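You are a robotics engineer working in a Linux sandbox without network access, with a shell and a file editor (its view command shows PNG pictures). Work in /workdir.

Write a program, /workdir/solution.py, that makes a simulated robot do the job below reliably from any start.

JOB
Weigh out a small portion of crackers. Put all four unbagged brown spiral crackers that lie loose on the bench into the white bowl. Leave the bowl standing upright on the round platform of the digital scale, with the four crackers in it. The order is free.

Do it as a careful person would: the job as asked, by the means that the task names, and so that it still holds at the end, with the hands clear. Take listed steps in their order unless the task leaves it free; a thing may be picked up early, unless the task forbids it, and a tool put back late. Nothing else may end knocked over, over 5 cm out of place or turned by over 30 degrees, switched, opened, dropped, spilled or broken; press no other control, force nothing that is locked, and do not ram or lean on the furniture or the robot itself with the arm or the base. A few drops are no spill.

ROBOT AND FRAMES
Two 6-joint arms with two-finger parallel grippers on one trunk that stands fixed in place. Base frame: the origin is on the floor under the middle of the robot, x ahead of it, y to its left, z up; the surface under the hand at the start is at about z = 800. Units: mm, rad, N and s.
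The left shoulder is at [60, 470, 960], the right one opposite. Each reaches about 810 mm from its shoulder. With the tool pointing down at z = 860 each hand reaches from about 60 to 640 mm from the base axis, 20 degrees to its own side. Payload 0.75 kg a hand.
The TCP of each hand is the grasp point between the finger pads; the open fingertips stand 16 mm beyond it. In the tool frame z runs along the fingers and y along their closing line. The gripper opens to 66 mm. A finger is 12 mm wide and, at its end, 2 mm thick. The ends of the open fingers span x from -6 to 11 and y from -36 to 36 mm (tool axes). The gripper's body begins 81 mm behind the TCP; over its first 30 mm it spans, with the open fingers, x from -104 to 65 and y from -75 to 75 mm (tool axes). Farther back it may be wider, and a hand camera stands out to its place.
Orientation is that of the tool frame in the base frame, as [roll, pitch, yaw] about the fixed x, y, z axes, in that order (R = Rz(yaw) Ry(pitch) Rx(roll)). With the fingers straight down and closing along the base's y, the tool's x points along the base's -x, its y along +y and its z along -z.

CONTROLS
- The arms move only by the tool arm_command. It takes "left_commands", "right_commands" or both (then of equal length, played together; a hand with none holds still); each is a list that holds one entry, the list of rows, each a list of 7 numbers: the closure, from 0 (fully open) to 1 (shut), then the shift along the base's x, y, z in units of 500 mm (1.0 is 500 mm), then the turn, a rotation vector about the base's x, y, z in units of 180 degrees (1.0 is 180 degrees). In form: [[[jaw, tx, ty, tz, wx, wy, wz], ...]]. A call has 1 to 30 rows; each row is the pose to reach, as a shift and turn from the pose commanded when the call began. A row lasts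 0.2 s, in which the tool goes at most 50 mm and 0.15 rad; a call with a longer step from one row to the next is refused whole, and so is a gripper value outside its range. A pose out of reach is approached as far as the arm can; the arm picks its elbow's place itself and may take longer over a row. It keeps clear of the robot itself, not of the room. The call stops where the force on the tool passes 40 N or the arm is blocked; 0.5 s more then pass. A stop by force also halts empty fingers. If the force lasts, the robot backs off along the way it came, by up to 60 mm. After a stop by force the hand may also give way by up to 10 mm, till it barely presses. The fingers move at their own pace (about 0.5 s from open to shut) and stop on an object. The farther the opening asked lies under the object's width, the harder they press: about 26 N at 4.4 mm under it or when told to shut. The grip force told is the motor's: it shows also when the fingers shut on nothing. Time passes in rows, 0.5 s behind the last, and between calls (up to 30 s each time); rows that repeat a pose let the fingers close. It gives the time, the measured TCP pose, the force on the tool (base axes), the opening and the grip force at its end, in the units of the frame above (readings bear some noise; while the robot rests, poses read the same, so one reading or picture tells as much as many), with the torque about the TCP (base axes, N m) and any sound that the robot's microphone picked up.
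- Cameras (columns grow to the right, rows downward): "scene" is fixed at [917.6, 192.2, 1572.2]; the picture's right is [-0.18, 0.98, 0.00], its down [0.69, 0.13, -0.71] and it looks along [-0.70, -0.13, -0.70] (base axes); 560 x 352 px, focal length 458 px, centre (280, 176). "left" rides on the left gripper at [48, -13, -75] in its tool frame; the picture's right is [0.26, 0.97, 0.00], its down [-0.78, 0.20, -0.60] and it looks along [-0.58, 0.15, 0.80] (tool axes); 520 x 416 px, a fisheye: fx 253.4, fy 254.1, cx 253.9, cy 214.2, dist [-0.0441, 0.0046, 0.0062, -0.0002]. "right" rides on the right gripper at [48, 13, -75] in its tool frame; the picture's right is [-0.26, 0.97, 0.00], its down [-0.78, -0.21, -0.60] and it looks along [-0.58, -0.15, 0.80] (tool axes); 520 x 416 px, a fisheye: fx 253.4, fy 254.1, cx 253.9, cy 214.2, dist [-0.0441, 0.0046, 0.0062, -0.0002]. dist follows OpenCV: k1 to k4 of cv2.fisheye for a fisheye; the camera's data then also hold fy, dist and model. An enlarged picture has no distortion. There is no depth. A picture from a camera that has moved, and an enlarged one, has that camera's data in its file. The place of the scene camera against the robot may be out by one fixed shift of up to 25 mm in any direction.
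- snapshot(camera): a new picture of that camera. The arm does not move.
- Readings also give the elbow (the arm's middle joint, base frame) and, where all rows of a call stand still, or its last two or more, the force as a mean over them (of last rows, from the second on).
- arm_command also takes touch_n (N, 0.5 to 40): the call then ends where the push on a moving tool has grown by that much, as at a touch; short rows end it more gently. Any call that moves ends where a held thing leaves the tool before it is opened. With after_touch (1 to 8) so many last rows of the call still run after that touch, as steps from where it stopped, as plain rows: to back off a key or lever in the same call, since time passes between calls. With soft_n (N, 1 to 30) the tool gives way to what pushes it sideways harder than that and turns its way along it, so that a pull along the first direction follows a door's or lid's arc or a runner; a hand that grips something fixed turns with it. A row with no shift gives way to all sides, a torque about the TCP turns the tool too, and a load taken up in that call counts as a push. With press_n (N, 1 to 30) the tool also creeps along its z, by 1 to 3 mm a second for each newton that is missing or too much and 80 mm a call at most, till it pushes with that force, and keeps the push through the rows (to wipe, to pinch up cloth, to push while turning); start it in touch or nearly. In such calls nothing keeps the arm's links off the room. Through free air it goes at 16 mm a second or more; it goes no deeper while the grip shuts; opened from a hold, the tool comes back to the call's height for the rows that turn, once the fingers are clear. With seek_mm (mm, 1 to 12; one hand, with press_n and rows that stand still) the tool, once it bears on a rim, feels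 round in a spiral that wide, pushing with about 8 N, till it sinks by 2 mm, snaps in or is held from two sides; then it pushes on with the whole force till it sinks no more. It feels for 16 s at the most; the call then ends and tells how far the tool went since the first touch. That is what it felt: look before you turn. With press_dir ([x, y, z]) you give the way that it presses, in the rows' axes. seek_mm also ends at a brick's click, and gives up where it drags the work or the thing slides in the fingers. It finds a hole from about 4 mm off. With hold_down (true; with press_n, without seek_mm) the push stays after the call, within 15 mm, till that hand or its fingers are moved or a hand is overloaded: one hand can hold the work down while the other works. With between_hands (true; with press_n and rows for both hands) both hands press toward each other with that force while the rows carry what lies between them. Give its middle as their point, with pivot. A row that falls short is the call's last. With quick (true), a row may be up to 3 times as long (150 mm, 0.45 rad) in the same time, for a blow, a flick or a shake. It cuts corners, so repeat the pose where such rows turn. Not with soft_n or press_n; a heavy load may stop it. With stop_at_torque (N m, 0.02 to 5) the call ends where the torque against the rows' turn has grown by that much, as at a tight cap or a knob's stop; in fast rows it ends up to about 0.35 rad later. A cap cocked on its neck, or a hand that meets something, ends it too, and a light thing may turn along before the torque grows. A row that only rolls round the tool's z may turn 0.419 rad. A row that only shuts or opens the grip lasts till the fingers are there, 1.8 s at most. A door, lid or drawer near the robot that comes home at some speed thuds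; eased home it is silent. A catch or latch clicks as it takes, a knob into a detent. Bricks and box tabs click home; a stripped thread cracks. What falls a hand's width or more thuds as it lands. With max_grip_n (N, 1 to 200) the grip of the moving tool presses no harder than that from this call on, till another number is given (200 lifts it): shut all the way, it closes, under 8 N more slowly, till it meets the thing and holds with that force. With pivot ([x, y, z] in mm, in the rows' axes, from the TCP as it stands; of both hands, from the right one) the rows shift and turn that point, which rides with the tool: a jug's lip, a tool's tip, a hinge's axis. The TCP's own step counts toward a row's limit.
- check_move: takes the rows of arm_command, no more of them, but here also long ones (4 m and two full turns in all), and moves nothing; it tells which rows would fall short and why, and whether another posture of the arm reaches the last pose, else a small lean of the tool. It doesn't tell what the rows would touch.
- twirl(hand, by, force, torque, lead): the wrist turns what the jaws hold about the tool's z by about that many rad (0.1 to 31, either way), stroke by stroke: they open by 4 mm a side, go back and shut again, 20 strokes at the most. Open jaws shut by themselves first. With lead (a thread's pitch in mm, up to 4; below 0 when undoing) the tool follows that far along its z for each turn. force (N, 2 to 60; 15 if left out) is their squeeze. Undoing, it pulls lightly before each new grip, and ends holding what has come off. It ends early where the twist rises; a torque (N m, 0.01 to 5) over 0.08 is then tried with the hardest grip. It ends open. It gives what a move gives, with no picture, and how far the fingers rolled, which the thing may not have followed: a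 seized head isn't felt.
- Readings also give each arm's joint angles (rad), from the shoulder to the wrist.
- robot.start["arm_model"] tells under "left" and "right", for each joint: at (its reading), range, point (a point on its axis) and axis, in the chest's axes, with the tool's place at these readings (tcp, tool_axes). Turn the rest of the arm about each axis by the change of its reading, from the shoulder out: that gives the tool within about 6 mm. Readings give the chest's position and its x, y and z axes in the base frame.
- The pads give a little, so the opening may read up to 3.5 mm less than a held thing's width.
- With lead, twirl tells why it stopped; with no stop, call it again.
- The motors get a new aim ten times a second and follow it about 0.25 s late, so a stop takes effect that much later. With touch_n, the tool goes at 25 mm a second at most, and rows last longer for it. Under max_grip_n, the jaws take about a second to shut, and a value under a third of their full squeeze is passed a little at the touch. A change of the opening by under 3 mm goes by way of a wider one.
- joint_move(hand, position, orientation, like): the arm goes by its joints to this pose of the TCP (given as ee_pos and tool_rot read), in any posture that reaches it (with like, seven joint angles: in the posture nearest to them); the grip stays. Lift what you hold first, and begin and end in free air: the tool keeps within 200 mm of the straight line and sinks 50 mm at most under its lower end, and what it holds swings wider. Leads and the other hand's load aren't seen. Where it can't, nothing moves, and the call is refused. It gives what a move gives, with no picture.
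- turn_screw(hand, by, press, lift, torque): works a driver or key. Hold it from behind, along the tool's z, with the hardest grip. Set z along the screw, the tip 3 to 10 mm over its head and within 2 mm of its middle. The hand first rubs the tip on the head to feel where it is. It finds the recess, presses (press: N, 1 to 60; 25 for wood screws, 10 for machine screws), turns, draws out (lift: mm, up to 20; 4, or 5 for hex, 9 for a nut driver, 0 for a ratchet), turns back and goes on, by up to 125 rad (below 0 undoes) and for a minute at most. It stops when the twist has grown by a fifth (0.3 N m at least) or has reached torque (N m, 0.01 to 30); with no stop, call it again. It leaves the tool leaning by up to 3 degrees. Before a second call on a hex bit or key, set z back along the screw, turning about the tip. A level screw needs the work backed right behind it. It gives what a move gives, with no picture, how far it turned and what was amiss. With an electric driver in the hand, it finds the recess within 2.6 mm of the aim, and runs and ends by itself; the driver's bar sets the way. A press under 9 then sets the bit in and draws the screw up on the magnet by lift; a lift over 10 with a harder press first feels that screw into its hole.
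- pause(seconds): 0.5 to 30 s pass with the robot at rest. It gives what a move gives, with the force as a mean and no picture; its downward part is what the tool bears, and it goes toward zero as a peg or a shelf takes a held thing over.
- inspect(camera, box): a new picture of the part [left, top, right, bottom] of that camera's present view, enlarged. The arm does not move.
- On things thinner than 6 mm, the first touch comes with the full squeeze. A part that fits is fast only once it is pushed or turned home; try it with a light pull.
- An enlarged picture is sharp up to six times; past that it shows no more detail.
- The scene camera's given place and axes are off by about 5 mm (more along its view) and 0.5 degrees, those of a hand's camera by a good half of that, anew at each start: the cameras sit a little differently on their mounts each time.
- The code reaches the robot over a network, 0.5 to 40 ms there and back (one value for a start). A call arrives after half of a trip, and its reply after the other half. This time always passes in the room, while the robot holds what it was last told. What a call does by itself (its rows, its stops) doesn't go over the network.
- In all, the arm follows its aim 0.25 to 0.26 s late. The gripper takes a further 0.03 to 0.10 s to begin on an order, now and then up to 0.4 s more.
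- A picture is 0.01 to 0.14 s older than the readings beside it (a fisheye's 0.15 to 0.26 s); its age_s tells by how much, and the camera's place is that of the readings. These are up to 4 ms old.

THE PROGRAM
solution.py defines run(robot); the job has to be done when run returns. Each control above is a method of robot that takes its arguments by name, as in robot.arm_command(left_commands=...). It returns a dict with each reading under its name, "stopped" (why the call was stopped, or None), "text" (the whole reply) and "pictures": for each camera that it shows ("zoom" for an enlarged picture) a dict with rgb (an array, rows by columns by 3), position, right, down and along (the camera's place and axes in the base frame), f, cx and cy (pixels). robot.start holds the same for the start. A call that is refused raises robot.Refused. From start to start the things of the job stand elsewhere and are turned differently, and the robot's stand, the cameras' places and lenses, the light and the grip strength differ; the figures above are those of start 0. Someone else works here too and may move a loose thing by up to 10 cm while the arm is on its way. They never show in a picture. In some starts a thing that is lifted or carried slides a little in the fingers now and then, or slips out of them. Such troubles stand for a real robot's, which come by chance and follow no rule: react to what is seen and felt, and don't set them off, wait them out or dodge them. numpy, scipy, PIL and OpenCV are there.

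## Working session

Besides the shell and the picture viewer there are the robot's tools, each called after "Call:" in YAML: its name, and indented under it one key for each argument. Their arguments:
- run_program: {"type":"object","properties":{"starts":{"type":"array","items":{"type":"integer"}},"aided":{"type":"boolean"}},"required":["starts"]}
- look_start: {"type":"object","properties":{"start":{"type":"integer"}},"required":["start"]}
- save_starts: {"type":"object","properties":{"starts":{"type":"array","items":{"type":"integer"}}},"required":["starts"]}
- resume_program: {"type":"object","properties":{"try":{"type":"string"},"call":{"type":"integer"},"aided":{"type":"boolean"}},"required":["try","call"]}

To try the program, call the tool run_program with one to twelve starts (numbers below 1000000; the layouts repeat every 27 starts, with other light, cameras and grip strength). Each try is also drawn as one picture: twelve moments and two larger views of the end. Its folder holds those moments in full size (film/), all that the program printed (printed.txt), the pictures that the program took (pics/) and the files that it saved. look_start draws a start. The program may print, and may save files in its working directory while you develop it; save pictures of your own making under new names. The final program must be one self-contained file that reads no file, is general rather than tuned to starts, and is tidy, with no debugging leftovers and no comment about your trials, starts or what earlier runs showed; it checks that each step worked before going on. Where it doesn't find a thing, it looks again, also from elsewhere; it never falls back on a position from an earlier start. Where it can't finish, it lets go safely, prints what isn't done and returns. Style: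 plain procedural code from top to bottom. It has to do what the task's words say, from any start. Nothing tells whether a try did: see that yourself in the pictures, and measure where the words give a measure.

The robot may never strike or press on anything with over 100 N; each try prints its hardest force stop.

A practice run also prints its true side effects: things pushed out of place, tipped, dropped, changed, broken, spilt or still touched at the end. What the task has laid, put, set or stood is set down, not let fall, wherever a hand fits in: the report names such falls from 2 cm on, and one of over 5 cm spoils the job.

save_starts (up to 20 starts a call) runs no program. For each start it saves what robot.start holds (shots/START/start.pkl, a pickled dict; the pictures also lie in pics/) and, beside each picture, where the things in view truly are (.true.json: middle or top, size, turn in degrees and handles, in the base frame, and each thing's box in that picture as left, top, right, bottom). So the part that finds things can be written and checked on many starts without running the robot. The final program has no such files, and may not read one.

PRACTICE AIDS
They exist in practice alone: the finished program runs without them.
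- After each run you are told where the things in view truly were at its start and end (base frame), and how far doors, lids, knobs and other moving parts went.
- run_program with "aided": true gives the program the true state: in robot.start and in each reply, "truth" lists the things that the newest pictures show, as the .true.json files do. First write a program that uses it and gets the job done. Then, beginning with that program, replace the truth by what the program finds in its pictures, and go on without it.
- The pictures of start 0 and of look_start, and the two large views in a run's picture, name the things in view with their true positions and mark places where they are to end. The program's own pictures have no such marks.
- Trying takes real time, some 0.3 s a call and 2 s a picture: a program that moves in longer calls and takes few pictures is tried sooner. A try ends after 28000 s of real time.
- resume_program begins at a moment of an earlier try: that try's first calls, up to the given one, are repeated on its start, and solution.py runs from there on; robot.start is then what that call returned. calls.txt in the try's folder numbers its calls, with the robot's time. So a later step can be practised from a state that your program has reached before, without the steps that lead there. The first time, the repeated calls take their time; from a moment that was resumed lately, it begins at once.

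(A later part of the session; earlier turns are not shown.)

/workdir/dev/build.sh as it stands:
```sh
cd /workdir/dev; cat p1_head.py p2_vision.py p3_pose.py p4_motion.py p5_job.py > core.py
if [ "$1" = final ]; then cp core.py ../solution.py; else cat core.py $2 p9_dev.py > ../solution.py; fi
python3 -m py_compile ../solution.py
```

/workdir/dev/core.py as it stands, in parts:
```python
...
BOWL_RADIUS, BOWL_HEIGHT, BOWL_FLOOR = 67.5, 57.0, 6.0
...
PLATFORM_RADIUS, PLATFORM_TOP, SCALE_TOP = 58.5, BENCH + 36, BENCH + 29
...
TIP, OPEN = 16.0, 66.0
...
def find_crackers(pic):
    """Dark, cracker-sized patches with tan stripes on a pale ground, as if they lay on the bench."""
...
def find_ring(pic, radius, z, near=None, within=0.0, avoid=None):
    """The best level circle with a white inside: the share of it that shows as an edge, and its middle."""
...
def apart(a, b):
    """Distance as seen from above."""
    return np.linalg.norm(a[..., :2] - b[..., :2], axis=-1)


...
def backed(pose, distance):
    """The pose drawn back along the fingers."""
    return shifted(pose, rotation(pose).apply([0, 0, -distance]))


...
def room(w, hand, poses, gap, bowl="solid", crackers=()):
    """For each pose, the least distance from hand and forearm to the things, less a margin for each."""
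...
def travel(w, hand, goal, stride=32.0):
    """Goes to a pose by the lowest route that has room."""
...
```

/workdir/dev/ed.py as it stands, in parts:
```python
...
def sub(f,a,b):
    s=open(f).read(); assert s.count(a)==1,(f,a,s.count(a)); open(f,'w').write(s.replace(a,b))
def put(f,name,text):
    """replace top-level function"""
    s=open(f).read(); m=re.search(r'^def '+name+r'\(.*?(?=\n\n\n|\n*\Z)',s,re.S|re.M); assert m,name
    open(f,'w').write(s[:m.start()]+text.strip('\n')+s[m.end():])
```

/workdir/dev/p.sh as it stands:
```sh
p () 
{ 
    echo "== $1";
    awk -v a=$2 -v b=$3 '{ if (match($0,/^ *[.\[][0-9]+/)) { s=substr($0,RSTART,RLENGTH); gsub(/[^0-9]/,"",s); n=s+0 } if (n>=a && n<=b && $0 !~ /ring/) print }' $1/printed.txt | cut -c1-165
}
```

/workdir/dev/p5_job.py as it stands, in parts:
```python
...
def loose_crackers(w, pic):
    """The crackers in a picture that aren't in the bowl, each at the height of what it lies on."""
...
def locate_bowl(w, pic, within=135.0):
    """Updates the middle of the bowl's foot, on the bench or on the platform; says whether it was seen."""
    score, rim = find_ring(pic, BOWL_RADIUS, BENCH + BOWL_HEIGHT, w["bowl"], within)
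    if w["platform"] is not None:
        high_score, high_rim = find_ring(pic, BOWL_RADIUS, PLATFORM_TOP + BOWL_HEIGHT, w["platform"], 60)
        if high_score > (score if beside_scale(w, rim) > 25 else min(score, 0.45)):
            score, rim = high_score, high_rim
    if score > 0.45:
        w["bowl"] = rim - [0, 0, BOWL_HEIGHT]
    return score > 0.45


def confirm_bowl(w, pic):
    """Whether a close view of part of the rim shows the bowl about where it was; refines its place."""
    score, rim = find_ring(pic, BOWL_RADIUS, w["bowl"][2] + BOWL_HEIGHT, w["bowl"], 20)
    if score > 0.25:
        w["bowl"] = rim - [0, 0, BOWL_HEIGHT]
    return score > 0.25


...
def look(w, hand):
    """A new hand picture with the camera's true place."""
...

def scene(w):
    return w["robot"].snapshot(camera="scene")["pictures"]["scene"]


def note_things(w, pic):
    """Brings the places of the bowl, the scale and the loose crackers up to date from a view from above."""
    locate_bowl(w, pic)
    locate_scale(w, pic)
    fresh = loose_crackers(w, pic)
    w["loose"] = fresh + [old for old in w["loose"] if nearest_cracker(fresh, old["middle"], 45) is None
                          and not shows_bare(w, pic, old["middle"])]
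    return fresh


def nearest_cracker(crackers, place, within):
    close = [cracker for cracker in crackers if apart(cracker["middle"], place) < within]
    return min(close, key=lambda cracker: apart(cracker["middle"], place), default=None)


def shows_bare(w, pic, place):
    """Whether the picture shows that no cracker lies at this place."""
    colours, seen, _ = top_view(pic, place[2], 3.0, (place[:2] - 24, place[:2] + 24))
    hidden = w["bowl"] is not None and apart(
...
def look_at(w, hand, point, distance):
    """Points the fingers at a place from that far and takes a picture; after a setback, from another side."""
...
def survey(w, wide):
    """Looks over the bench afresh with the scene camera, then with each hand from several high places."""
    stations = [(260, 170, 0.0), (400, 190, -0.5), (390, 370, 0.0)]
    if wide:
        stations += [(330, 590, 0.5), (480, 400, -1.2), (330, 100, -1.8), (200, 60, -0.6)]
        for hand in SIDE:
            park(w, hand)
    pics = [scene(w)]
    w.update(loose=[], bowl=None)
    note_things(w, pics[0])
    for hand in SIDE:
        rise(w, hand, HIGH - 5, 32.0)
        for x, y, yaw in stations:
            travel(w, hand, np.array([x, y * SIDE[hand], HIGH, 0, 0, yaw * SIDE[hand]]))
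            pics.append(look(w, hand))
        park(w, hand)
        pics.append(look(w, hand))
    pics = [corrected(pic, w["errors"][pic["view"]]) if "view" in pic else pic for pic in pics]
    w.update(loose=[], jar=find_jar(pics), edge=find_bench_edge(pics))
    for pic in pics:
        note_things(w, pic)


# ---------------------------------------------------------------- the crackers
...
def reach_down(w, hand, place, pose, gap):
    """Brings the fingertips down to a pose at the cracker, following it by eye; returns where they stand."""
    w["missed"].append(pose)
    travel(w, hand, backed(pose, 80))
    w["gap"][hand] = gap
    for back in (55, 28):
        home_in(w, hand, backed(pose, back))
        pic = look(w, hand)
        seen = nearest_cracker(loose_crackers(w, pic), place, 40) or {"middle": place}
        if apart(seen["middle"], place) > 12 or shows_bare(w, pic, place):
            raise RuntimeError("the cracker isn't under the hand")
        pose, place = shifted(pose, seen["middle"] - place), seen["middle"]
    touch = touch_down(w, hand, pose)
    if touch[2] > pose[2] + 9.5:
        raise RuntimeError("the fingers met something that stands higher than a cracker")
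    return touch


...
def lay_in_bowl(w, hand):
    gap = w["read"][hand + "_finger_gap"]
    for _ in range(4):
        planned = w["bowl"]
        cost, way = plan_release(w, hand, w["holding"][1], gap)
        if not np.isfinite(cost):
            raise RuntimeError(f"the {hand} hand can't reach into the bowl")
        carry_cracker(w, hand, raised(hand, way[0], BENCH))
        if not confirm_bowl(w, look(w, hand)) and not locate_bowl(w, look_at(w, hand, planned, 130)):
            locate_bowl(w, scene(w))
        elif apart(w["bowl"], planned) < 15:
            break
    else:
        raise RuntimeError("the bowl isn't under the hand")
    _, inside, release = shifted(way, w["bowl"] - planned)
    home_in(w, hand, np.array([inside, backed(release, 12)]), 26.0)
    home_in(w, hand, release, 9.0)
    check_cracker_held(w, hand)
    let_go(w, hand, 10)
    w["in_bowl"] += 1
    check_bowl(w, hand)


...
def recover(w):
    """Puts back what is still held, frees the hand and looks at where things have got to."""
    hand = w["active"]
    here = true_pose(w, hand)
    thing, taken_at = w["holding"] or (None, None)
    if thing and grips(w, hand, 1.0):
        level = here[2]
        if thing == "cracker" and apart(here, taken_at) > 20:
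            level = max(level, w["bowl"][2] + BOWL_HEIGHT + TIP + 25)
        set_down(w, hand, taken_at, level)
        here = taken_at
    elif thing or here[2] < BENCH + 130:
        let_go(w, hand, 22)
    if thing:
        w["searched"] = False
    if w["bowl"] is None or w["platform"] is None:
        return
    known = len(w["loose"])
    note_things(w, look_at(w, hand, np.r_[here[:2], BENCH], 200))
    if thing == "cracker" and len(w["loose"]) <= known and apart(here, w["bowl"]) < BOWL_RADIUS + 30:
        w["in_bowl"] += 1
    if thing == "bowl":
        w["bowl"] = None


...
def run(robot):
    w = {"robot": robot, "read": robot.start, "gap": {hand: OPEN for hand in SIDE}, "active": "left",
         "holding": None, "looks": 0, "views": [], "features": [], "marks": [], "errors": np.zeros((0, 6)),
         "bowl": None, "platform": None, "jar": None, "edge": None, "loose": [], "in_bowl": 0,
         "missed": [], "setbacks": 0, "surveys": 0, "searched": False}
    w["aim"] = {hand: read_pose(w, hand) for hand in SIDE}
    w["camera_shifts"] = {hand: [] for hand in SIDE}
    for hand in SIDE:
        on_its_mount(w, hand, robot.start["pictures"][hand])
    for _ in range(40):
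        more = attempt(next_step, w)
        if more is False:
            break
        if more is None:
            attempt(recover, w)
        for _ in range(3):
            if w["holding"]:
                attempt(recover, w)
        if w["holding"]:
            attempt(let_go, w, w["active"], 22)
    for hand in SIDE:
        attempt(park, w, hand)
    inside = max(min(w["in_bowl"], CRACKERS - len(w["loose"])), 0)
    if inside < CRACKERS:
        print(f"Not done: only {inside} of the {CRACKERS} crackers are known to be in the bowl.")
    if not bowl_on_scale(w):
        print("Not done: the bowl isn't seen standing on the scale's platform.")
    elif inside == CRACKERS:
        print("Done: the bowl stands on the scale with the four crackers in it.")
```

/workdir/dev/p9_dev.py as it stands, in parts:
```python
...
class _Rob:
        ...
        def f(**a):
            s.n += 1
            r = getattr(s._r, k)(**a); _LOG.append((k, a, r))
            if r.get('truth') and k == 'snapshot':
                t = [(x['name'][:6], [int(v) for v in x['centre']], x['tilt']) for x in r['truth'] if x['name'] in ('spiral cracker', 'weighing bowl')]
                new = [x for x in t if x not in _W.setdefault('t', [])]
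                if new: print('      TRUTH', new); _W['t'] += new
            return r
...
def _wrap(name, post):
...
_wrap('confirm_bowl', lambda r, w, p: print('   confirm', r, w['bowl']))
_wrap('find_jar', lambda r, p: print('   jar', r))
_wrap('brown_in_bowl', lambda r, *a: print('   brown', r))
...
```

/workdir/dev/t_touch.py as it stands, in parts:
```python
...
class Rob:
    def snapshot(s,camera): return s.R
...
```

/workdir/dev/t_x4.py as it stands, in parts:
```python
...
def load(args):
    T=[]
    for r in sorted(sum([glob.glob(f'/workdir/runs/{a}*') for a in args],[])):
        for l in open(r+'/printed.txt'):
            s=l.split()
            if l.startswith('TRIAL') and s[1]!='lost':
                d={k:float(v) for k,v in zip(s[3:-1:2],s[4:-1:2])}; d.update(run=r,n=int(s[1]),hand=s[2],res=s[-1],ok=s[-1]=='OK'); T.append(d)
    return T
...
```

View /tmp/m.png

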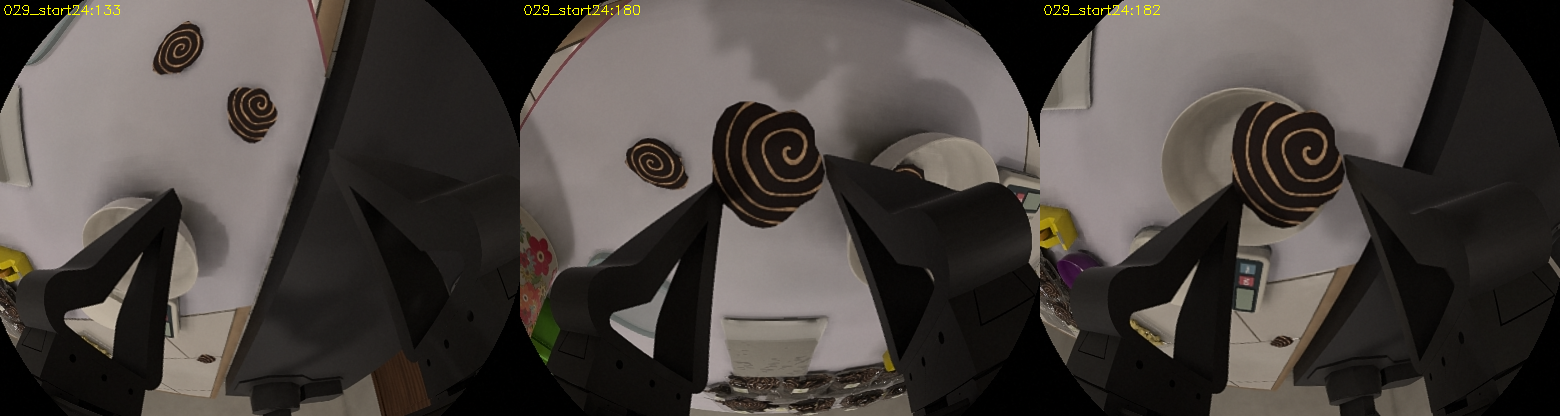

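```bash
cd /workdir/dev; cat > t_moved.py <<'E'
import sys,pickle,numpy as np,glob
for r in sorted(sum([glob.glob(f'/workdir/runs/{a}*') for a in sys.argv[1:]],[])):
    try: L=pickle.load(open(r+'/log.pkl','rb'))
    except Exception: continue
    last={}
    for i,(k,a,R) in enumerate(L):
        for t in R.get('truth') or []:
            key=(t['name'],tuple(t['size'][:2]) if t['name']=='spiral cracker' else 0)
            if t['name'] not in('weighing bowl','spiral cracker','digital scale'): continue
            c=np.array(t['centre'])
            if key in last:
                j,c0=last[key]
                if np.linalg.norm(c-c0)>20 and abs(c[2]-c0[2])<2 and c[2] in(802,803,828,814):
                    P=np.array([R2[h+'_ee_pos'] for _,_,R2 in L[max(j-1,0):i+1] for h in('left','right') if h+'_ee_pos' in R2])
                    if not len(P): continue
                    d=np.linalg.norm(P-c0,axis=1).min()
                    if d>45: print(r.split('/')[-1],key[0],j,i,c0,c,'nearest tcp',round(d))
            last[key]=(i,c)
E
python3 t_moved.py 01 02; cat p3_pose.py
```

```text
016_start13 spiral cracker 498 499 [ 311. -185.  803.] [ 265. -180.  803.] nearest tcp 145
016_start24 spiral cracker 114 115 [ 324. -206.  803.] [ 376. -225.  803.] nearest tcp 54
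018_start13 weighing bowl 412 413 [341. -27. 828.] [377. -72. 828.] nearest tcp 138
019_start22 weighing bowl 20 21 [418. -31. 828.] [362. -47. 828.] nearest tcp 132
021_start10 weighing bowl 20 21 [360. -56. 828.] [ 325. -119.  828.] nearest tcp 161
# ---------------------------------------------------------------- poses

def wrap(angle):
    return (angle + np.pi) % (2 * np.pi) - np.pi


def direction(angle):
    return np.stack([np.cos(angle), np.sin(angle), np.zeros_like(angle)], -1)


def apart(a, b):
    """Distance as seen from above."""
    return np.linalg.norm(a[..., :2] - b[..., :2], axis=-1)


def bearing(hand, point):
    return np.arctan2(point[..., 1] - SHOULDER[hand][1], point[..., 0] - SHOULDER[hand][0])


def rotation(pose):
    return (Rotation.from_rotvec(pose[..., 3:] * [1, 1, 0])
            * Rotation.from_rotvec(pose[..., 3:] * [0, 0, 1]) * DOWN)


def as_pose(hand, position, turn):
    axis = np.cross([0, 0, -1], turn.apply([0, 0, 1]))
    sine = np.clip(np.linalg.norm(axis), 1e-9, 1)
    lean = axis * np.arcsin(sine) / sine
    yaw = (Rotation.from_rotvec(-lean) * turn * DOWN.inv()).as_rotvec()[2]
    ahead = bearing(hand, position)
    return np.r_[position, lean[:2], ahead + wrap(yaw - ahead)]


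def shifted(pose, shift):
    pose = pose.copy()
    pose[..., :3] += shift
    return pose


def backed(pose, distance):
    """The pose drawn back along the fingers."""
    return shifted(pose, rotation(pose).apply([0, 0, -distance]))


def swung(hand, pose, angle):
    """The pose after the shoulder alone has raised the arm by this angle."""
    turn = Rotation.from_rotvec(angle * direction(bearing(hand, backed(pose, WRIST)) - np.pi / 2))
    return as_pose(hand, SHOULDER[hand] + turn.apply(pose[:3] - SHOULDER[hand]), turn * rotation(pose))


def tip_poses(points, yaws, leans, towards):
    """Poses with the fingertips at the points, the fingers leaning so far towards these bearings."""
    poses = np.zeros((len(yaws), 6))
    poses[:, :3] = points
    poses[:, 3:] = np.column_stack([leans * np.sin(towards), -leans * np.cos(towards), yaws])
    return backed(poses, TIP)


def standing_poses(points, yaws, leans):
    """Poses in which both fingertips stand on the points' level, with the points midway between them."""
    lift = PAD * np.sin(leans) + 6 * abs(np.sin(leans))
    return tip_poses(points + PAD * direction(yaws) + np.outer(lift, [0, 0, 1]), yaws, leans, yaws)


def combinations(*values):
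    return [grid.ravel() for grid in np.meshgrid(*values)]


# ---------------------------------------------------------------- where the hands truly are
# The readings are off by some degrees and millimetres. Each hand picture has an unknown error (turn
# about the TCP, shift); the errors are fitted so that the pictures agree with each other and with the
# bench, under the belief that similar postures have similar errors.

def read_pose(w, hand):
    turn = Rotation.from_euler("xyz", w["read"][hand + "_tool_rot"])
    return as_pose(hand, np.array(w["read"][hand + "_ee_pos"], float), turn)


def posture(w, hand):
    """The joint angles, and how errors of the joints, of the whole hand and of its camera move the view."""
    model, angles = w["robot"].start["arm_model"][hand], np.array(w["read"][hand + "_joint angles"])
    turn, origin, points, axes = np.eye(3), np.array(w["read"]["chest position"], float), [], []
    for axis, point, change in zip(np.array(model["axis"]), np.array(model["point"]), angles - model["at"]):
        if axis.any():
            points.append(origin + turn @ point)
            axes.append(turn @ axis)
            joint = Rotation.from_rotvec(axis * change).as_matrix()
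            origin, turn = origin + turn @ (point - joint @ point), turn @ joint
    pose = read_pose(w, hand)
    joints = np.hstack([axes, np.cross(axes, pose[:3] - points)]).T
    effects = np.hstack([joints, np.eye(6), np.kron(np.eye(2), rotation(pose).as_matrix())])
    return {"side": SIDE[hand], "angles": angles, "effects": effects, "tcp": pose[:3], "order": w["looks"]}


def error_covariance(first, second, with_mount=True):
    def pair(key):
        return np.array([p[key] for p in first])[:, None] - np.array([p[key] for p in second])[None]

    def variances(joints, turn, shift, mount_turn=0.0, mount_shift=0.0):
        rest = np.repeat([np.radians(turn), shift, np.radians(mount_turn), mount_shift], 3)
        return np.r_[np.radians(joints), rest] ** 2

    unlike = (pair("angles") ** 2).sum(2, keepdims=True)
    fixed = variances([1.5, 0.7, 1.0, 3.0, 2.5, 1.5], 0.8, 1.5, 0.3 * with_mount, 0.7 * with_mount)
    slow = variances([0.2, 0.2, 0.2, 0.6, 0.6, 0.4], 0.7, 1.0) * np.exp(-unlike / 2)
    play = variances([0.1, 0.07, 0.07, 0.3, 0.2, 0.2], 0.3, 0.5) * np.exp(-unlike / 0.2)
    total = (fixed + slow + play * 0.7 ** abs(pair("order"))[..., None]) * (pair("side") == 0)[..., None]
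    blocks = np.einsum("aik,abk,bjk->aibj", [p["effects"] for p in first], total,
                       [p["effects"] for p in second], optimize=True)
    return blocks.reshape(6 * len(first), 6 * len(second))


def pose_error(w, hand, with_mount):
    if not w["views"]:
        return np.zeros(6)
    return error_covariance([posture(w, hand)], w["views"], with_mount) @ w["weights"]


def true_pose(w, hand):
    pose, error = read_pose(w, hand), pose_error(w, hand, False)
    return as_pose(hand, pose[:3] + error[3:], Rotation.from_rotvec(error[:3]) * rotation(pose))


def camera_shift(pose, pic):
    """How far a hand camera sits from its given place, by where it shows the open fingertips, or None."""
    x, y = np.meshgrid(np.arange(-8, 20, 0.2), np.arange(22, 46, 0.2), indexing="ij")
    axes = rotation(pose).as_matrix()
    light = (pic["rgb"] / bench_white(pic)).max(2).astype(np.float32)
    corners = []
    for side in (1, -1):
        places = np.stack([x, side * y, np.full_like(x, TIP)], -1)
        pixels = project(pic, pose[:3] + places @ axes.T).astype(np.float32)
        along, across = np.gradient(cv2.GaussianBlur(cv2.remap(light, pixels, None, cv2.INTER_LINEAR), (0, 0), 2))
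        score = (ndimage.uniform_filter1d(along, 15, axis=1, origin=-7).clip(0)
                 * ndimage.uniform_filter1d(-across, 41, axis=0, origin=20).clip(0))
        corners.append(places.reshape(-1, 3)[score.argmax()])
    eye, span = (pic["position"] - pose[:3]) @ axes, corners[0] - corners[1]
    if abs(span[0]) > 2:
        return None
    return TIP_CORNER - (np.mean(corners, axis=0) - eye) * CORNERS_APART / span[1] - eye


def on_its_mount(w, hand, pic):
    """A hand picture with its camera where the pictures so far put it against the fingers."""
    pose, shifts = read_pose(w, hand), w["camera_shifts"][hand]
    shift = camera_shift(pose, pic) if w["read"][hand + "_finger_gap"] > OPEN - 0.3 else None
    if shift is not None:
        shifts.append(shift)
    return dict(pic, position=pic["position"] + rotation(pose).apply(np.median(shifts or [np.zeros(3)], axis=0)))


def corrected(pic, error):
    """The picture with its camera moved from where it was read by this error."""
    read, turn = pic["as_read"], Rotation.from_rotvec(error[:3]).as_matrix()
    return dict(pic, position=pic["tcp"] + error[3:] + turn @ (read["position"] - pic["tcp"]),
                **{name: turn @ read[name] for name in ("right", "down", "along")})


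def clear_matches(codes, others):
    """The pairs of features that are each other's best match by far."""
    forth, back = ({(best.queryIdx, best.trainIdx) for best, second in cv2.BFMatcher().knnMatch(a, b, k=2)
                    if best.distance < 0.75 * second.distance} for a, b in ((codes, others), (others, codes)))
    return sorted((i, j) for i, j in forth if (j, i) in back)


def add_view(w, hand, pic):
    """Links a picture to earlier ones by shared features and by the crackers on the bench."""
    mask = cv2.erode(pic["clear"], disc(4))
    keys, codes = cv2.SIFT_create(600, contrastThreshold=0.02, edgeThreshold=5).detectAndCompute(
        cv2.cvtColor(pic["rgb"], cv2.COLOR_RGB2GRAY), mask)
    if len(keys) < 10:
        return
    error = pose_error(w, hand, True)
    guess = corrected(pic, error)
    marks = [c["middle"] for c in loose_crackers(w, guess) if c["whole"] and c["middle"][2] < BENCH + 5]
    to_read = camera_axes(pic) @ camera_axes(guess).T
    view = dict(posture(w, hand), eye=pic["position"], along=pic["along"], codes=codes,
                rays=fisheye_rays(pic, np.array([key.pt for key in keys]) - 0.25),
                marks=[(mark, to_read @ (mark - guess["position"])) for mark in marks])
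    views, new = w["views"], len(w["views"])
    unlike = [np.linalg.norm(v["eye"] - view["eye"]) + 150 * np.linalg.norm(v["along"] - view["along"])
              for v in views]
    for old in np.argsort(unlike)[:8]:
        if np.linalg.norm(views[old]["eye"] - view["eye"]) > 20:
            w["features"] += [[old, new, *views[old]["rays"][i], *view["rays"][j]]
                              for i, j in clear_matches(views[old]["codes"], codes)]
        w["marks"] += [[old, new, *old_ray, *ray] for old_mark, old_ray in views[old]["marks"]
                       for mark, ray in view["marks"] if apart(old_mark, mark) < 30]
    pic["view"] = new
    w["errors"] = np.vstack([w["errors"], error])
    views.append(view)
    fit_errors(w)


def feature_misfit(eyes, rays):
    """By how many pixels two lines of sight miss each other."""
    normals = [np.cross(eyes[1] - eyes[0], ray) for ray in rays]
    size = np.sqrt(sum((n ** 2).sum(1, keepdims=True) for n in normals)) + 1e-9
    return 250 * (normals[0] * rays[1]).sum(1, keepdims=True) / size


def mark_misfit(eyes, rays):
    """How far apart two lines of sight to one cracker meet the bench, against what is to be expected."""
    hits = [at_level(eye, eye + ray, BENCH + CRACKER_HEIGHT / 2) for eye, ray in zip(eyes, rays)]
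    slant = sum(np.linalg.norm(ray, axis=1, keepdims=True) / abs(ray[:, 2:]) for ray in rays)
    return (hits[0] - hits[1])[:, :2] / (0.7 * slant)


def fit_errors(w):
    views, errors = w["views"], w["errors"]
    tcps, eyes = (np.array([view[key] for view in views]) for key in ("tcp", "eye"))
    unit = np.array([0.004] * 3 + [1.0] * 3)
    belief = np.linalg.inv(error_covariance(views, views) + np.diag(np.tile((0.15 * unit) ** 2, len(views))))
    prior = belief.copy()
    for first in np.unique([view["side"] for view in views], return_index=True)[1]:
        prior[6 * first + 3:6 * first + 6, 6 * first + 3:6 * first + 6] += np.eye(3) / 4.5 ** 2

    def misfits(misfit, links, nudge):
        ends = [links[:, k].astype(int) for k in (0, 1)]
        moved = [errors + nudge[:6], errors + nudge[6:]]
        turns = [Rotation.from_rotvec(error[:, :3]) for error in moved]
        return misfit([(tcps + moved[k][:, 3:] + turns[k].apply(eyes - tcps))[ends[k]] for k in (0, 1)],
                      [np.einsum("nij,nj->ni", turns[k].as_matrix()[ends[k]], links[:, 2 + 3 * k:5 + 3 * k])
                       for k in (0, 1)])

    kinds = [(misfit, np.array(w[key])) for misfit, key in ((feature_misfit, "features"), (mark_misfit, "marks"))
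             if w[key]]
    for tolerance in (10, 5, 2.5, 1.5, 1.2, 1.2):
        matrix, vector = prior.copy(), prior @ errors.ravel()
        for misfit, links in kinds:
            miss = misfits(misfit, links, np.zeros(12))
            slopes = np.stack([(misfits(misfit, links, nudge) - miss) / nudge.sum()
                               for nudge in np.diag(np.tile(0.01 * unit, 2))], -1)
            trust = 1.2 / tolerance / (1 + (miss ** 2).sum(1, keepdims=True) / (2 * tolerance ** 2))
            columns = (6 * links[:, :2, None].astype(int) + np.arange(6)).reshape(-1, 1, 12)
            system = sparse.csr_matrix(((slopes * trust[..., None]).ravel(),
                                        np.broadcast_to(columns, slopes.shape).ravel(),
                                        12 * np.arange(miss.size + 1)), shape=(miss.size, errors.size))
            matrix += (system.T @ system).toarray()
            vector += system.T @ (miss * trust).ravel()
        errors -= np.linalg.solve(matrix, vector).reshape(-1, 6)
    w["weights"] = belief @ errors.ravel()
```

```bash
cd /workdir/dev; sed -i "s/        for t in R.get('truth') or \[\]:/        for t in (R.get('truth') or []) if k in ('snapshot','start') else []:/; s/if d>45:/if d>45 or key[0]!='spiral cracker':/" t_moved.py; python3 t_moved.py 00 01 02; cd ../runs; . ../dev/p.sh; p 021_start10 0 26 | cut -c1-170
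```

```text
== 021_start10
[0 t=0.0] survey
      TRUTH [('spiral', [479, -139, 802], 0), ('weighi', [360, -56, 828], 0), ('spiral', [300, -251, 803], 0), ('spiral', [397, -290, 803], 0), ('spiral', [401, 402,
   things bowl [357.8 -45.8 800. ] plat [474.4 179.5 836. ] loose [ 297.4 -241.2  802.5] [ 389.9 -279.5  802.5] [397.4 410.6 802.5] [ 474.3 -129.1  802.5] [1346, 164
    .2 l true [ 333.8  117.2 1057.1] [ 0.6  0.5 -0.1] lag [-0.6  0.9 -2.9] [ 0.  0. -0.] F [-6.4  8.8 -7.7] gap 66.1 0.0
    .3 l true [ 261.3  169.7 1062.8] [0.7 0.5 0.1] lag [ 1.3 -0.3 -2.2] [0.7 0.5 0.1] F [  8.5 -12.4   5.6] gap 66.1 0.1
  [4] look left err [0. 0. 0.] [0. 0. 0.] links 0 0
    .5 l true [ 397.5  191.  1068.6] [ -0.8   0.1 -28.4] lag [-2.5  1.   3.6] [-0.8  0.1  0.3] F [-13.   11.3  -8. ] gap 66.1 0.0
  [6] look left err [-1.   1.1  1. ] [-0.5 -0.3  0.2] links 27 0
    .7 l true [ 391.3  367.  1062.6] [-0.5  0.7 -0. ] lag [ 1.5 -2.1 -2.2] [-0.3  1.1 -0.1] F [13.2 -5.1  5.7] gap 66.1 0.0
  [8] look left err [-1.9  1.   0.9] [-1.5 -1.9 -0.1] links 44 1
    .9 l true [ 250.7  417.1 1084.3] [ -1.    0.1 -11.5] lag [ 1.1 -1.   4.5] [-1.   0.2  0.2] F [ 9.  -3.4  5.8] gap 66.1 0.1
  [10] look left err [-2.   1.   1.2] [-1.5 -3.3  0.5] links 52 2
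    .11 r true [ 261.  -170.4 1061.1] [-0.9  0.5  0.1] lag [ 1.  -0.4 -3.9] [-0.9  0.5  0.1] F [ 9.4 13.   7. ] gap 66.1 0.0
  [12] look right err [ 1.6  1.2 -0.3] [-1.6  1.3  0.9] links 15 0
    .13 r true [ 398.7 -190.3 1065.4] [ 0.4  0.1 28.9] lag [-2.3 -0.2  0.3] [0.3 0.5 0.1] F [-12.4  -8.3  -7.8] gap 66.1 0.0
  [14] look right err [1.7 0.4 0.3] [-0.2  0.7  1.7] links 13 1
    .15 r true [ 392.1 -369.  1062. ] [0.4 0.4 0.2] lag [ 1.7  0.1 -2.7] [0.3 0.9 0.4] F [10.6  4.3  2.7] gap 66.1 0.1
  [16] look right err [ 1.5  0.3 -0.6] [0.7 1.5 1.1] links 22 1
    .17 r true [ 253.6 -419.8 1083.4] [ 0.7 -0.  11.4] lag [ 3.8 -0.8  3.6] [ 0.8  0.1 -0.2] F [10.1  4.4  5.9] gap 66.1 0.0
  [18] look right err [ 1.8 -0.3 -0.4] [1.5 2.9 1.3] links 27 0
   jar [ 470. -470.  972.]
   edge 238.0
   things bowl [357.1 -44.8 800. ] plat [474.7 179.5 836. ] loose [ 297.4 -241.2  802.5] [ 389.9 -279.5  802.5] [397.4 410.6 802.5] [ 474.3 -129.1  802.5] [1346, 164
   things bowl [360.6 -53.2 800. ] plat [481.  170.2 836. ] loose [ 297.4 -241.2  802.5] [ 389.9 -279.5  802.5] [397.4 410.6 802.5] [ 474.3 -129.1  802.5] []
   things bowl [360.3 -55.5 800. ] plat [481.5 170.7 836. ] loose [ 303.3 -250.4  802.5] [402.3 402.  802.5] [ 389.9 -279.5  802.5] [ 474.3 -129.1  802.5] [1370, 160
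   things bowl [360.3 -55.5 800. ] plat [481.7 171.  836. ] loose [402.3 401.9 802.5] [ 303.3 -250.4  802.5] [ 389.9 -279.5  802.5] [ 474.3 -129.1  802.5] [1548]
   things bowl [360.3 -55.5 800. ] plat [481.7 171.  836. ] loose [402.  402.  802.5] [ 303.3 -250.4  802.5] [ 389.9 -279.5  802.5] [ 474.3 -129.1  802.5] [1524]
   things bowl [360.2 -59.5 800. ] plat [481.7 171.  836. ] loose [ 302.8 -252.5  802.5] [ 480.3 -141.9  802.5] [402.  402.  802.5] [ 389.9 -279.5  802.5] [1505, 165
   things bowl [361.2 -57.8 800. ] plat [481.7 171.  836. ] loose [ 396.2 -290.2  802.5] [ 480.6 -141.8  802.5] [ 302.8 -252.5  802.5] [402.  402.  802.5] [1738, 166
   things bowl [361.2 -57.8 800. ] plat [481.7 171.  836. ] loose [ 395.8 -290.2  802.5] [ 480.6 -141.8  802.5] [ 302.8 -252.5  802.5] [402.  402.  802.5] [1749]
   things bowl [361.2 -57.8 800. ] plat [481.7 171.  836. ] loose [ 395.8 -290.2  802.5] [ 480.6 -141.8  802.5] [ 302.8 -252.5  802.5] [402.  402.  802.5] []
   option [ 480.6 -141.8  802.5] [361.2 -57.8 800. ] 2.6 right
   option [ 480.6 -141.8  802.5] [481.7 171.  836. ] inf left
   option [ 480.6 -141.8  802.5] [361.2 -57.8 800. ] 2.6 right
[18 t=18.0] fetch_cracker right [ 480.6 -141.8  802.5]
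    .19 r true [ 476.3 -146.7  959. ] [ 0.5  1.4 37.3] lag [-3.3 -3.7 -0.1] [ 0.4  0.5 -0.7] F [-20.3 -16.3  -6.9] gap 66.1 0.1
  [20] look right err [ 1.1  0.2 -0.2] [-0.3  1.9  2.9] links 14 2
   things bowl [362.5 -58.2 800. ] plat [481.7 171.  836. ] loose [ 482.4 -142.8  802.5] [ 395.8 -290.2  802.5] [ 302.8 -252.5  802.5] [402.  402.  802.5] [1704]
   cracker (array([ 482.4, -142.8,  802.5]), 1704)
   grasp [ 481.6 -137.4  816.1] [-2.8  0.3 83.6] 0.2 51
[20 t=24.9] pick_cracker right [ 482.4 -142.8  802.5] [ 481.6 -137.4  816.    -0.1    0.     1.5] 50.84
    .21 r true [ 481.1 -135.3  899.4] [-2.4  1.7 83. ] lag [-1.4 -2.2  3.6] [ 0.4  1.5 -0.5] F [2.  0.6 5.2] gap 66.1 0.1
    .22 r true [ 482.3 -135.8  869.5] [-2.9  0.2 83.8] lag [-1.1 -3.4  2.2] [ 0.4  1.3 -0.2] F [7.  5.1 5.2] gap 51.1 0.1
      TRUTH [('weighi', [325, -119, 828], 0)]
  [23] look right err [ 1.2  0.3 -0.4] [0.3 1.8 2.4] links 7 3
   cracker (array([ 482. , -142.1,  802.5]), 1752)
    .24 r true [ 481.3 -135.9  845.4] [-2.7  0.2 83.9] lag [-1.2 -4.   3.6] [0.5 1.2 0.2] F [5.8 3.4 4.9] gap 51.1 0.0
  [25] look right err [ 1.2  2.3 -0.5] [-0.4  0.5  2.2] links 25 4
   cracker (array([ 479.5, -143.1,  802.5]), 1754)
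[25 t=31.5] touch_down right [ 478.7 -137.7  816.    -0.1    0.     1.5]
    .26 r true [ 477.3 -136.3  828.8] [-2.9  0.8 83.2] lag [-2.8 -2.5  1.5] [ 0.5  1.7 -0.1] F [6.7 4.8 3.9] gap 51.1 0.2Traceback (most recent call last):
  File "/workdir/dev/t_moved.py", line 6, in <module>
    for i,(k,a,R) in enumerate(L):
          ^^^^^^^
ValueError: not enough values to unpack (expected 3, got 2)
```

```bash
cd /workdir/dev; cat ed.py; cat > t_align.py <<'E'
import pickle,glob,json,numpy as np
from core import *
np.set_printoptions(suppress=True,precision=1)
for s in range(40):
    S=pickle.load(open(f'/workdir/shots/{s}/start.pkl','rb')); pic=S['pictures']['scene']
    pic={k:(np.array(v) if isinstance(v,list) else v) for k,v in pic.items()}
    T=json.load(open(glob.glob(f'/workdir/shots/{s}/pics/*scene*.true.json')[0]))
    T=T if isinstance(T,list) else T.get('things',T)
    C=[np.array(t['centre']) for t in T if t['name']=='spiral cracker']; b=[np.array(t['centre']) for t in T if t['name']=='weighing bowl'][0]
    sh=np.median([min((c-f['middle'] for c in C),key=np.linalg.norm) for f in find_crackers(pic)],axis=0)*[1,1,0]
    p2=dict(pic,position=pic['position']+sh)
    sc,rim=find_ring(p2,BOWL_RADIUS,857,b,135)
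    print(s,sh[:2],'%.2f'%sc,(rim-b)[:2], 'second %.2f'%find_ring(p2,BOWL_RADIUS,857,b,135,b)[0])
E
python3 t_align.py
```

```text
import re
def sub(f,a,b):
    s=open(f).read(); assert s.count(a)==1,(f,a,s.count(a)); open(f,'w').write(s.replace(a,b))
def put(f,name,text):
    """replace top-level function"""
    s=open(f).read(); m=re.search(r'^def '+name+r'\(.*?(?=\n\n\n|\n*\Z)',s,re.S|re.M); assert m,name
    open(f,'w').write(s[:m.start()]+text.strip('\n')+s[m.end():])
0 [8.3 9.6] 0.82 [ 1.4 -0.4] second 0.11
1 [  5.5 -21.4] 0.79 [-0.4  1.2] second 0.13
2 [ 4.1 16.6] 0.71 [-0.1  1.8] second 0.12
3 [ 23.9 -12.5] 0.70 [1.4 1.4] second 0.15
4 [ 6.2 -9.2] 0.70 [-0.7  1.3] second 0.00
5 [-6.2 18.7] 0.73 [1.2 3.3] second 0.17
6 [13.4  7.8] 0.71 [ 1.5 -0.4] second 0.12
7 [12.5 -0.5] 0.74 [ 1.3 -0.5] second 0.17
8 [14.   4.9] 0.79 [1.3 1.5] second 0.13
9 [ 4.4 -0.7] 0.59 [-4.4  1.4] second 0.16
10 [ 4.2 -9.9] 0.72 [1.3 1.3] second 0.16
11 [12.5 -6.9] 0.72 [-0.4  3.5] second 0.18
12 [6.1 1.3] 0.70 [-2.6  1.8] second 0.13
13 [-6.   5.3] 0.73 [1.6 3.1] second 0.00
14 [18.8 15.5] 0.71 [-4.3  1.2] second 0.12
15 [6.9 7.2] 0.71 [ 1.3 -2.3] second 0.14
16 [14.   2.3] 0.74 [-0.6  1.3] second 0.18
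17 [6.9 7.2] 0.87 [-2.4  1.4] second 0.14
18 [  3.8 -10.3] 0.70 [-0.5  1.5] second 0.15
19 [-15.6   6.5] 0.73 [ 1.5 -0.6] second 0.05
20 [15.8  2.4] 0.74 [-0.6  1.1] second 0.00
21 [10.4 10.4] 0.75 [1.5 3.3] second 0.16
22 [4.  7.3] 0.68 [ 1.5 -0.7] second 0.16
23 [-4.1 21.6] 0.75 [-2.4 -0.7] second 0.30
24 [  8.3 -10.1] 0.76 [1.3 1.5] second 0.14
25 [-0.1 22.6] 0.74 [-0.6 -0.3] second 0.13
26 [8.6 2.5] 0.78 [-0.4  1.6] second 0.22
27 [ 8.5 12.9] 0.70 [-2.2  1.6] second 0.15
28 [ -7.2 -10.3] 0.82 [-0.5 -0.3] second 0.14
29 [ 4.3 18.1] 0.55 [-0.7  1.5] second 0.18
30 [23.4 14.4] 0.60 [-2.5  1.5] second 0.08
31 [ 3.1 22.6] 0.72 [-2.3  1.7] second 0.14
32 [-9.  -9.4] 0.69 [-2.4  1.4] second 0.13
33 [-8.8  5.6] 0.76 [ 1.5 -0.4] second 0.13
34 [-15.   15.8] 0.78 [-2.3 -0.9] second 0.13
35 [ -5.  -11.6] 0.80 [-0.5  3.4] second 0.12
36 [ 6.9 14.1] 0.76 [1.2 1.3] second 0.16
37 [-1.6 10.9] 0.74 [-0.5  3.4] second 0.09
38 [ 1.7 12.5] 0.77 [-0.5  3.3] second 0.16
39 [13.2  7.9] 0.73 [-4.4  1.8] second 0.34
```

```bash
cd /workdir/dev; cat > e30.py <<'E'
from ed import *
f='p5_job.py'
sub(f,'''    if score > 0.45:
        w["bowl"] = rim - [0, 0, BOWL_HEIGHT]
    return score > 0.45
''','''    seen = score > (0.45 if w["bowl"] is None or apart(rim, w["bowl"]) < 20 else 0.53)
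    if seen:
        w["bowl"] = rim - [0, 0, BOWL_HEIGHT]
    return seen
''')
sub(f,'''    if score > 0.25:
        w["bowl"] = rim - [0, 0, BOWL_HEIGHT]
    return score > 0.25
''','''    if score > 0.3:
        w["bowl"] = rim - [0, 0, BOWL_HEIGHT]
    return score > 0.3
''')
put(f,'scene','''
def scene(w):
    pic = w["robot"].snapshot(camera="scene")["pictures"]["scene"]
    return dict(pic, position=pic["position"] + w["scene_shift"])


def align_scene(w, pic):
    """Shifts the scene camera so that it shows the crackers where the hands' cameras did."""
    shifts = [close["middle"] - far["middle"] for far in loose_crackers(w, pic)
              for close in [nearest_cracker(w["loose"], far["middle"], 45)] if close is not None]
    if len(shifts) > 2:
        w["scene_shift"] = w["scene_shift"] + np.median(shifts, axis=0)


def watch_bowl(w):
    """Follows the bowl with the scene camera if it has been moved; says whether it was seen."""
    from_afar = dict(w)
    seen = locate_bowl(from_afar, scene(w))
    if apart(from_afar["bowl"], w["bowl"]) > 15:
        w["bowl"] = from_afar["bowl"]
    return seen
''')
sub(f,'''    for pic in pics:
        note_things(w, pic)
''','''    for pic in pics:
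        note_things(w, pic)
    align_scene(w, pics[0])
''')
sub(f,'''    travel(w, hand, backed(pose, 80))
    w["gap"][hand] = gap
''','''    travel(w, hand, backed(pose, 80))
    if watch_bowl(w) and room(w, hand, np.linspace(pose, backed(pose, 80), 3), min(gap, OPEN - 8)).min() < -6:
        raise RuntimeError("the bowl has been moved into the hand's way")
    w["gap"][hand] = gap
''')
sub(f,'''    for _ in range(4):
        planned = w["bowl"]
        cost, way''','''    watch_bowl(w)
    for _ in range(4):
        planned = w["bowl"]
        cost, way''')
sub(f,'''        if not confirm_bowl(w, look(w, hand)) and not locate_bowl(w, look_at(w, hand, planned, 130)):
            locate_bowl(w, scene(w))
        elif apart(w["bowl"], planned) < 15:
            break
''','''        pic = look(w, hand)
        if not (locate_bowl(w, pic) or confirm_bowl(w, pic) or watch_bowl(w)):
            w["bowl"] = None
            raise RuntimeError("the bowl isn't where it was last seen")
        if apart(w["bowl"], planned) < 15:
            break
''')
sub(f,'''            level = max(level, w["bowl"][2] + BOWL_HEIGHT + TIP + 25)''','''            level = max(level, PLATFORM_TOP + BOWL_HEIGHT + TIP + 15)''')
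sub(f,'''"missed": [], "setbacks": 0, "surveys": 0, "searched": False}''','''"missed": [], "setbacks": 0, "surveys": 0, "searched": False, "scene_shift": np.zeros(3)}''')
sub('p9_dev.py',"_wrap('find_jar'","_wrap('watch_bowl', lambda r, w: print('   watch', r, w['bowl']))\n_wrap('align_scene', lambda r, w, p: print('   align', w['scene_shift']))\n_wrap('find_jar'")
E
python3 e30.py; sh build.sh
```

```text
(no output)
```

Call:
run_program:
  starts: [10,22]
  aided: true

```text
start 10: the program ran to its end; ended at 292 s after 221 calls; force stops 0; side effects: none; picture: runs/030_start10/film.png
truly, at the start (base frame, mm): spiral cracker middle [479.0, -139.0, 802.0], turned -90.0 degrees; weighing bowl middle [360.0, -56.0, 828.0], turned 74.0 degrees; spiral cracker middle [300.0, -251.0, 803.0], turned -173.0 degrees; spiral cracker middle [397.0, -290.0, 803.0], turned -54.0 degrees; spiral cracker middle [401.0, 402.0, 803.0], turned 122.0 degrees; round scale platform middle [480.0, 170.0, 831.0], turned -90.0 degrees; tare key middle [380.0, 128.0, 826.0], slid to -0.0 (shut 0.0, open 2.0); power key middle [380.0, 151.0, 826.0], slid to -0.0 (shut 0.0, open 2.0); digital scale middle [450.0, 170.0, 814.0], turned -90.0 degrees; bucket lid middle [472.0, -472.0, 981.0], turned -90.0 degrees; see-through lid middle [563.0, -291.0, 806.0], turned -42.0 degrees; round flowered jar middle [469.0, -468.0, 886.0], turned 110.0 degrees; label bowl middle [672.0, 243.0, 822.0], turned -90.0 degrees; snack label middle [676.0, 241.0, 810.0], turned -112.0 degrees; tape dispenser middle [723.0, 144.0, 822.0], turned -86.0 degrees
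truly, at the end (base frame, mm): weighing bowl middle [487.0, 162.0, 864.0], turned 77.0 degrees; spiral cracker middle [474.0, 157.0, 847.0], turned -167.0 degrees; spiral cracker middle [476.0, 142.0, 851.0], turned 176.0 degrees; spiral cracker middle [490.0, 177.0, 851.0], turned 168.0 degrees; round scale platform middle [480.0, 170.0, 831.0], turned -90.0 degrees; bucket lid middle [472.0, -472.0, 981.0], turned -90.0 degrees; round flowered jar middle [469.0, -468.0, 886.0], turned 110.0 degrees; power key middle [380.0, 151.0, 826.0], slid to -0.0 (shut 0.0, open 2.0); tare key middle [380.0, 128.0, 826.0], slid to -0.0 (shut 0.0, open 2.0); digital scale middle [450.0, 170.0, 814.0], turned -90.0 degrees; see-through lid middle [563.0, -291.0, 806.0], turned -42.0 degrees
truly, parts that move: tare key slides from 0 (shut) to 2 (open) mm: -0 at the start, -0 to -0 on the way, -0 at the end; power key slides from 0 (shut) to 2 (open) mm: -0 at the start, -0 to -0 on the way, -0 at the end; tape roll turns from 0 (shut) to 360 (open) degrees: 0 at the start, 0 to 0 on the way, 0 at the end

start 22: the program ran to its end; ended at 596 s after 446 calls; force stops 0; side effects: none; picture: runs/030_start22/film.png
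truly, at the start (base frame, mm): spiral cracker middle [537.0, -81.0, 802.0], turned 7.0 degrees; weighing bowl middle [418.0, -31.0, 828.0], turned -85.0 degrees; spiral cracker middle [422.0, -164.0, 803.0], turned 31.0 degrees; spiral cracker middle [413.0, -243.0, 803.0], turned 0.0 degrees; spiral cracker middle [337.0, 290.0, 803.0], turned -52.0 degrees; round scale platform middle [530.0, 120.0, 831.0], turned -90.0 degrees; power key middle [430.0, 101.0, 826.0], slid to -0.0 (shut 0.0, open 2.0); tare key middle [430.0, 78.0, 826.0], slid to -0.0 (shut 0.0, open 2.0); digital scale middle [500.0, 120.0, 814.0], turned -90.0 degrees; bucket lid middle [522.0, -522.0, 981.0], turned -90.0 degrees; see-through lid middle [613.0, -341.0, 806.0], turned -42.0 degrees
truly, at the end (base frame, mm): spiral cracker middle [534.0, 102.0, 847.0], turned 79.0 degrees; weighing bowl middle [537.0, 111.0, 864.0], turned -74.0 degrees; spiral cracker middle [528.0, 103.0, 852.0], turned 47.0 degrees; spiral cracker middle [543.0, 109.0, 857.0], turned -5.0 degrees; round scale platform middle [531.0, 119.0, 831.0], turned -90.0 degrees; bucket lid middle [522.0, -522.0, 981.0], turned -90.0 degrees; round flowered jar middle [519.0, -518.0, 886.0], turned 110.0 degrees; power key middle [430.0, 101.0, 826.0], slid to -0.0 (shut 0.0, open 2.0)
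truly, parts that move: power key slides from 0 (shut) to 2 (open) mm: -0 at the start, -0 to -0 on the way, -0 at the end; tare key slides from 0 (shut) to 2 (open) mm: -0 at the start, -0 to -0 on the way, -0 at the end; tape roll turns from 0 (shut) to 360 (open) degrees: 0 at the start, 0 to 0 on the way, 0 at the end; left stock cupboard door turns from 0 (shut) to 108 (open) degrees: 0 at the start, 0 to 0 on the way, 0 at the end
```

```bash
cd /workdir/dev; python3 rep.py 030; grep -h -B2 "watch\|align\|confirm" ../runs/030*/printed.txt | grep "ring\|watch\|align\|confirm" | cut -c1-60 | paste -sd' ' | sed 's/  */ /g'
```

```text
030_start10 222 45r:38.5/4 81r:35.0/4 122r:42.0/3 155l:2.1/33 201l:38.5/5
      bowl off [ 7. -8. 33.] 0 slides 0 touch ['-4.5', '0.3', '-0.9', '-0.3', '0.9']
     220 Done: the bowl stands on the scale with the four crackers in it.
030_start22 447 92r:35.6/4 127r:39.2/3 163r:36.8/2 192r:34.8/4 245r:32.8/4 272r:0.4/0 317r:39.8/4 350l:1.8/33 426l:41.0/4
      bowl off [ 6. -8. 33.] 0 slides 5 touch ['0.2', '3.', '3.2', '4.', '3.5', '3.1', '3.1', '4.4', '4.1', '3.8', '3.8', '-0.4', '2.3', '1.8']
     169 Setback: the cracker isn't held across its width
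     197 Setback: the cracker isn't held across its width
     249 Setback: the cracker isn't held across its width
     272 Setback: the cracker isn't held across its width
     445 Done: the bowl stands on the scale with the four crackers in it.
 align [ 5.2 -20.4 0. ] ring 67.5 0.60 [360.9 -64.5 857. ] ring 67.5 0.46 [520.4 207. 893. ] watch True [363.2 -71.7 800. ] ring 67.5 0.64 [362.2 -64.6 857. ] ring 67.5 0.47 [529.7 198. 893. ] watch True [363.2 -71.7 800. ] ring 67.5 0.36 [364.6 -61.7 857. ] ring 67.5 0.36 [363.7 -61.2 857. ] confirm True [363.7 -61.2 800. ] ring 67.5 0.68 [359.9 -66.6 857. ] ring 67.5 0.46 [522.1 205.4 893. ] watch True [364.3 -58.3 800. ] ring 67.5 0.68 [359.9 -66.6 857. ] ring 67.5 0.46 [522.2 205.3 893. ] watch True [364.3 -58.3 800. ] ring 67.5 0.69 [360.5 -66.2 857. ] ring 67.5 0.46 [522. 205.4 893. ] watch True [365. -57.8 800. ] ring 67.5 0.68 [360.5 -66.2 857. ] ring 67.5 0.46 [522.1 205.4 893. ] watch True [365. -57.8 800. ] ring 67.5 0.38 [349.5 -51.4 857. ] confirm True [349.5 -51.4 800. ] ring 67.5 0.65 [464.7 131.8 857. ] ring 67.5 0.74 [487.3 152.2 893. ] watch True [489.3 160.6 836. ] ring 67.5 0.61 [463. 128.1 857. ] ring 67.5 0.75 [487.4 152.2 893. ] watch True [489.3 160.6 836. ] align [6.6 2.4 0. ] watch False [423.4 -35.7 800. ] ring 67.5 0.58 [421.8 -37.1 857. ] ring 67.5 0.34 [565.5 71.5 893. ] watch True [424.3 -34.6 800. ] ring 67.5 0.32 [548.2 66.2 893. ] watch False [423.4 -35.7 800. ] ring 67.5 0.50 [422.6 -36.5 857. ] ring 67.5 0.33 [549.9 66.4 893. ] watch True [423.4 -35.7 800. ] ring 67.5 0.34 [548.7 66.8 893. ] watch False [423.8 -32.9 800. ] ring 67.5 0.59 [421.5 -37. 857. ] ring 67.5 0.35 [564.5 67.3 893. ] watch True [423.8 -32.9 800. ] ring 67.5 0.73 [421.4 -36.9 857. ] ring 67.5 0.36 [554.8 62.2 893. ] watch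 True [423.8 -32.5 800. ] ring 67.5 0.75 [420.7 -35.9 857. ] ring 67.5 0.37 [565. 67.4 893. ] watch True [425.1 -45. 800. ] ring 67.5 0.73 [420.9 -35.8 857. ] ring 67.5 0.37 [554.9 62.2 893. ] watch True [425.1 -45. 800. ] ring 67.5 0.73 [420.8 -35.8 857. ] ring 67.5 0.36 [555. 62.2 893. ] watch True [425.1 -45. 800. ] ring 67.5 0.73 [420.6 -36. 857. ] ring 67.5 0.37 [554.9 62.1 893. ] watch True [422.6 -33.3 800. ] ring 67.5 0.75 [421.1 -37.1 857. ] ring 67.5 0.36 [554.8 62.2 893. ] watch True [423.6 -38.8 800. ] ring 67.5 0.73 [420.5 -35.7 857. ] ring 67.5 0.36 [565.2 67.3 893. ] watch True [422.6 -40.9 800. ] ring 67.5 0.73 [420.5 -35.8 857. ] ring 67.5 0.37 [554.9 62.2 893. ] watch True [422.6 -40.9 800. ] ring 67.5 0.48 [424.6 -14.1 857. ] confirm True [424.6 -14.1 800. ] ring 67.5 0.46 [529.7 131.7 857. ] ring 67.5 0.57 [540.3 105.9 893. ] watch True [542.1 112. 836. ] ring 67.5 0.44 [535.4 119.3 857. ] ring 67.5 0.54 [540.2 106.1 893. ] watch True [542.1 112. 836. ] ring 67.5 0.45 [535.6 119.4 857. ] ring 67.5 0.58 [540.1 106. 893. ] watch True [542.1 112. 836. ] ring 67.5 0.39 [565.7 81.6 857. ] ring 67.5 0.00 [447.6 17.5 893. ] confirm False [542.1 112. 836. ] ring 67.5 0.44 [529.8 131.7 857. ] ring 67.5 0.52 [541.6 105.9 893. ] watch True [542.1 112. 836. ]
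```

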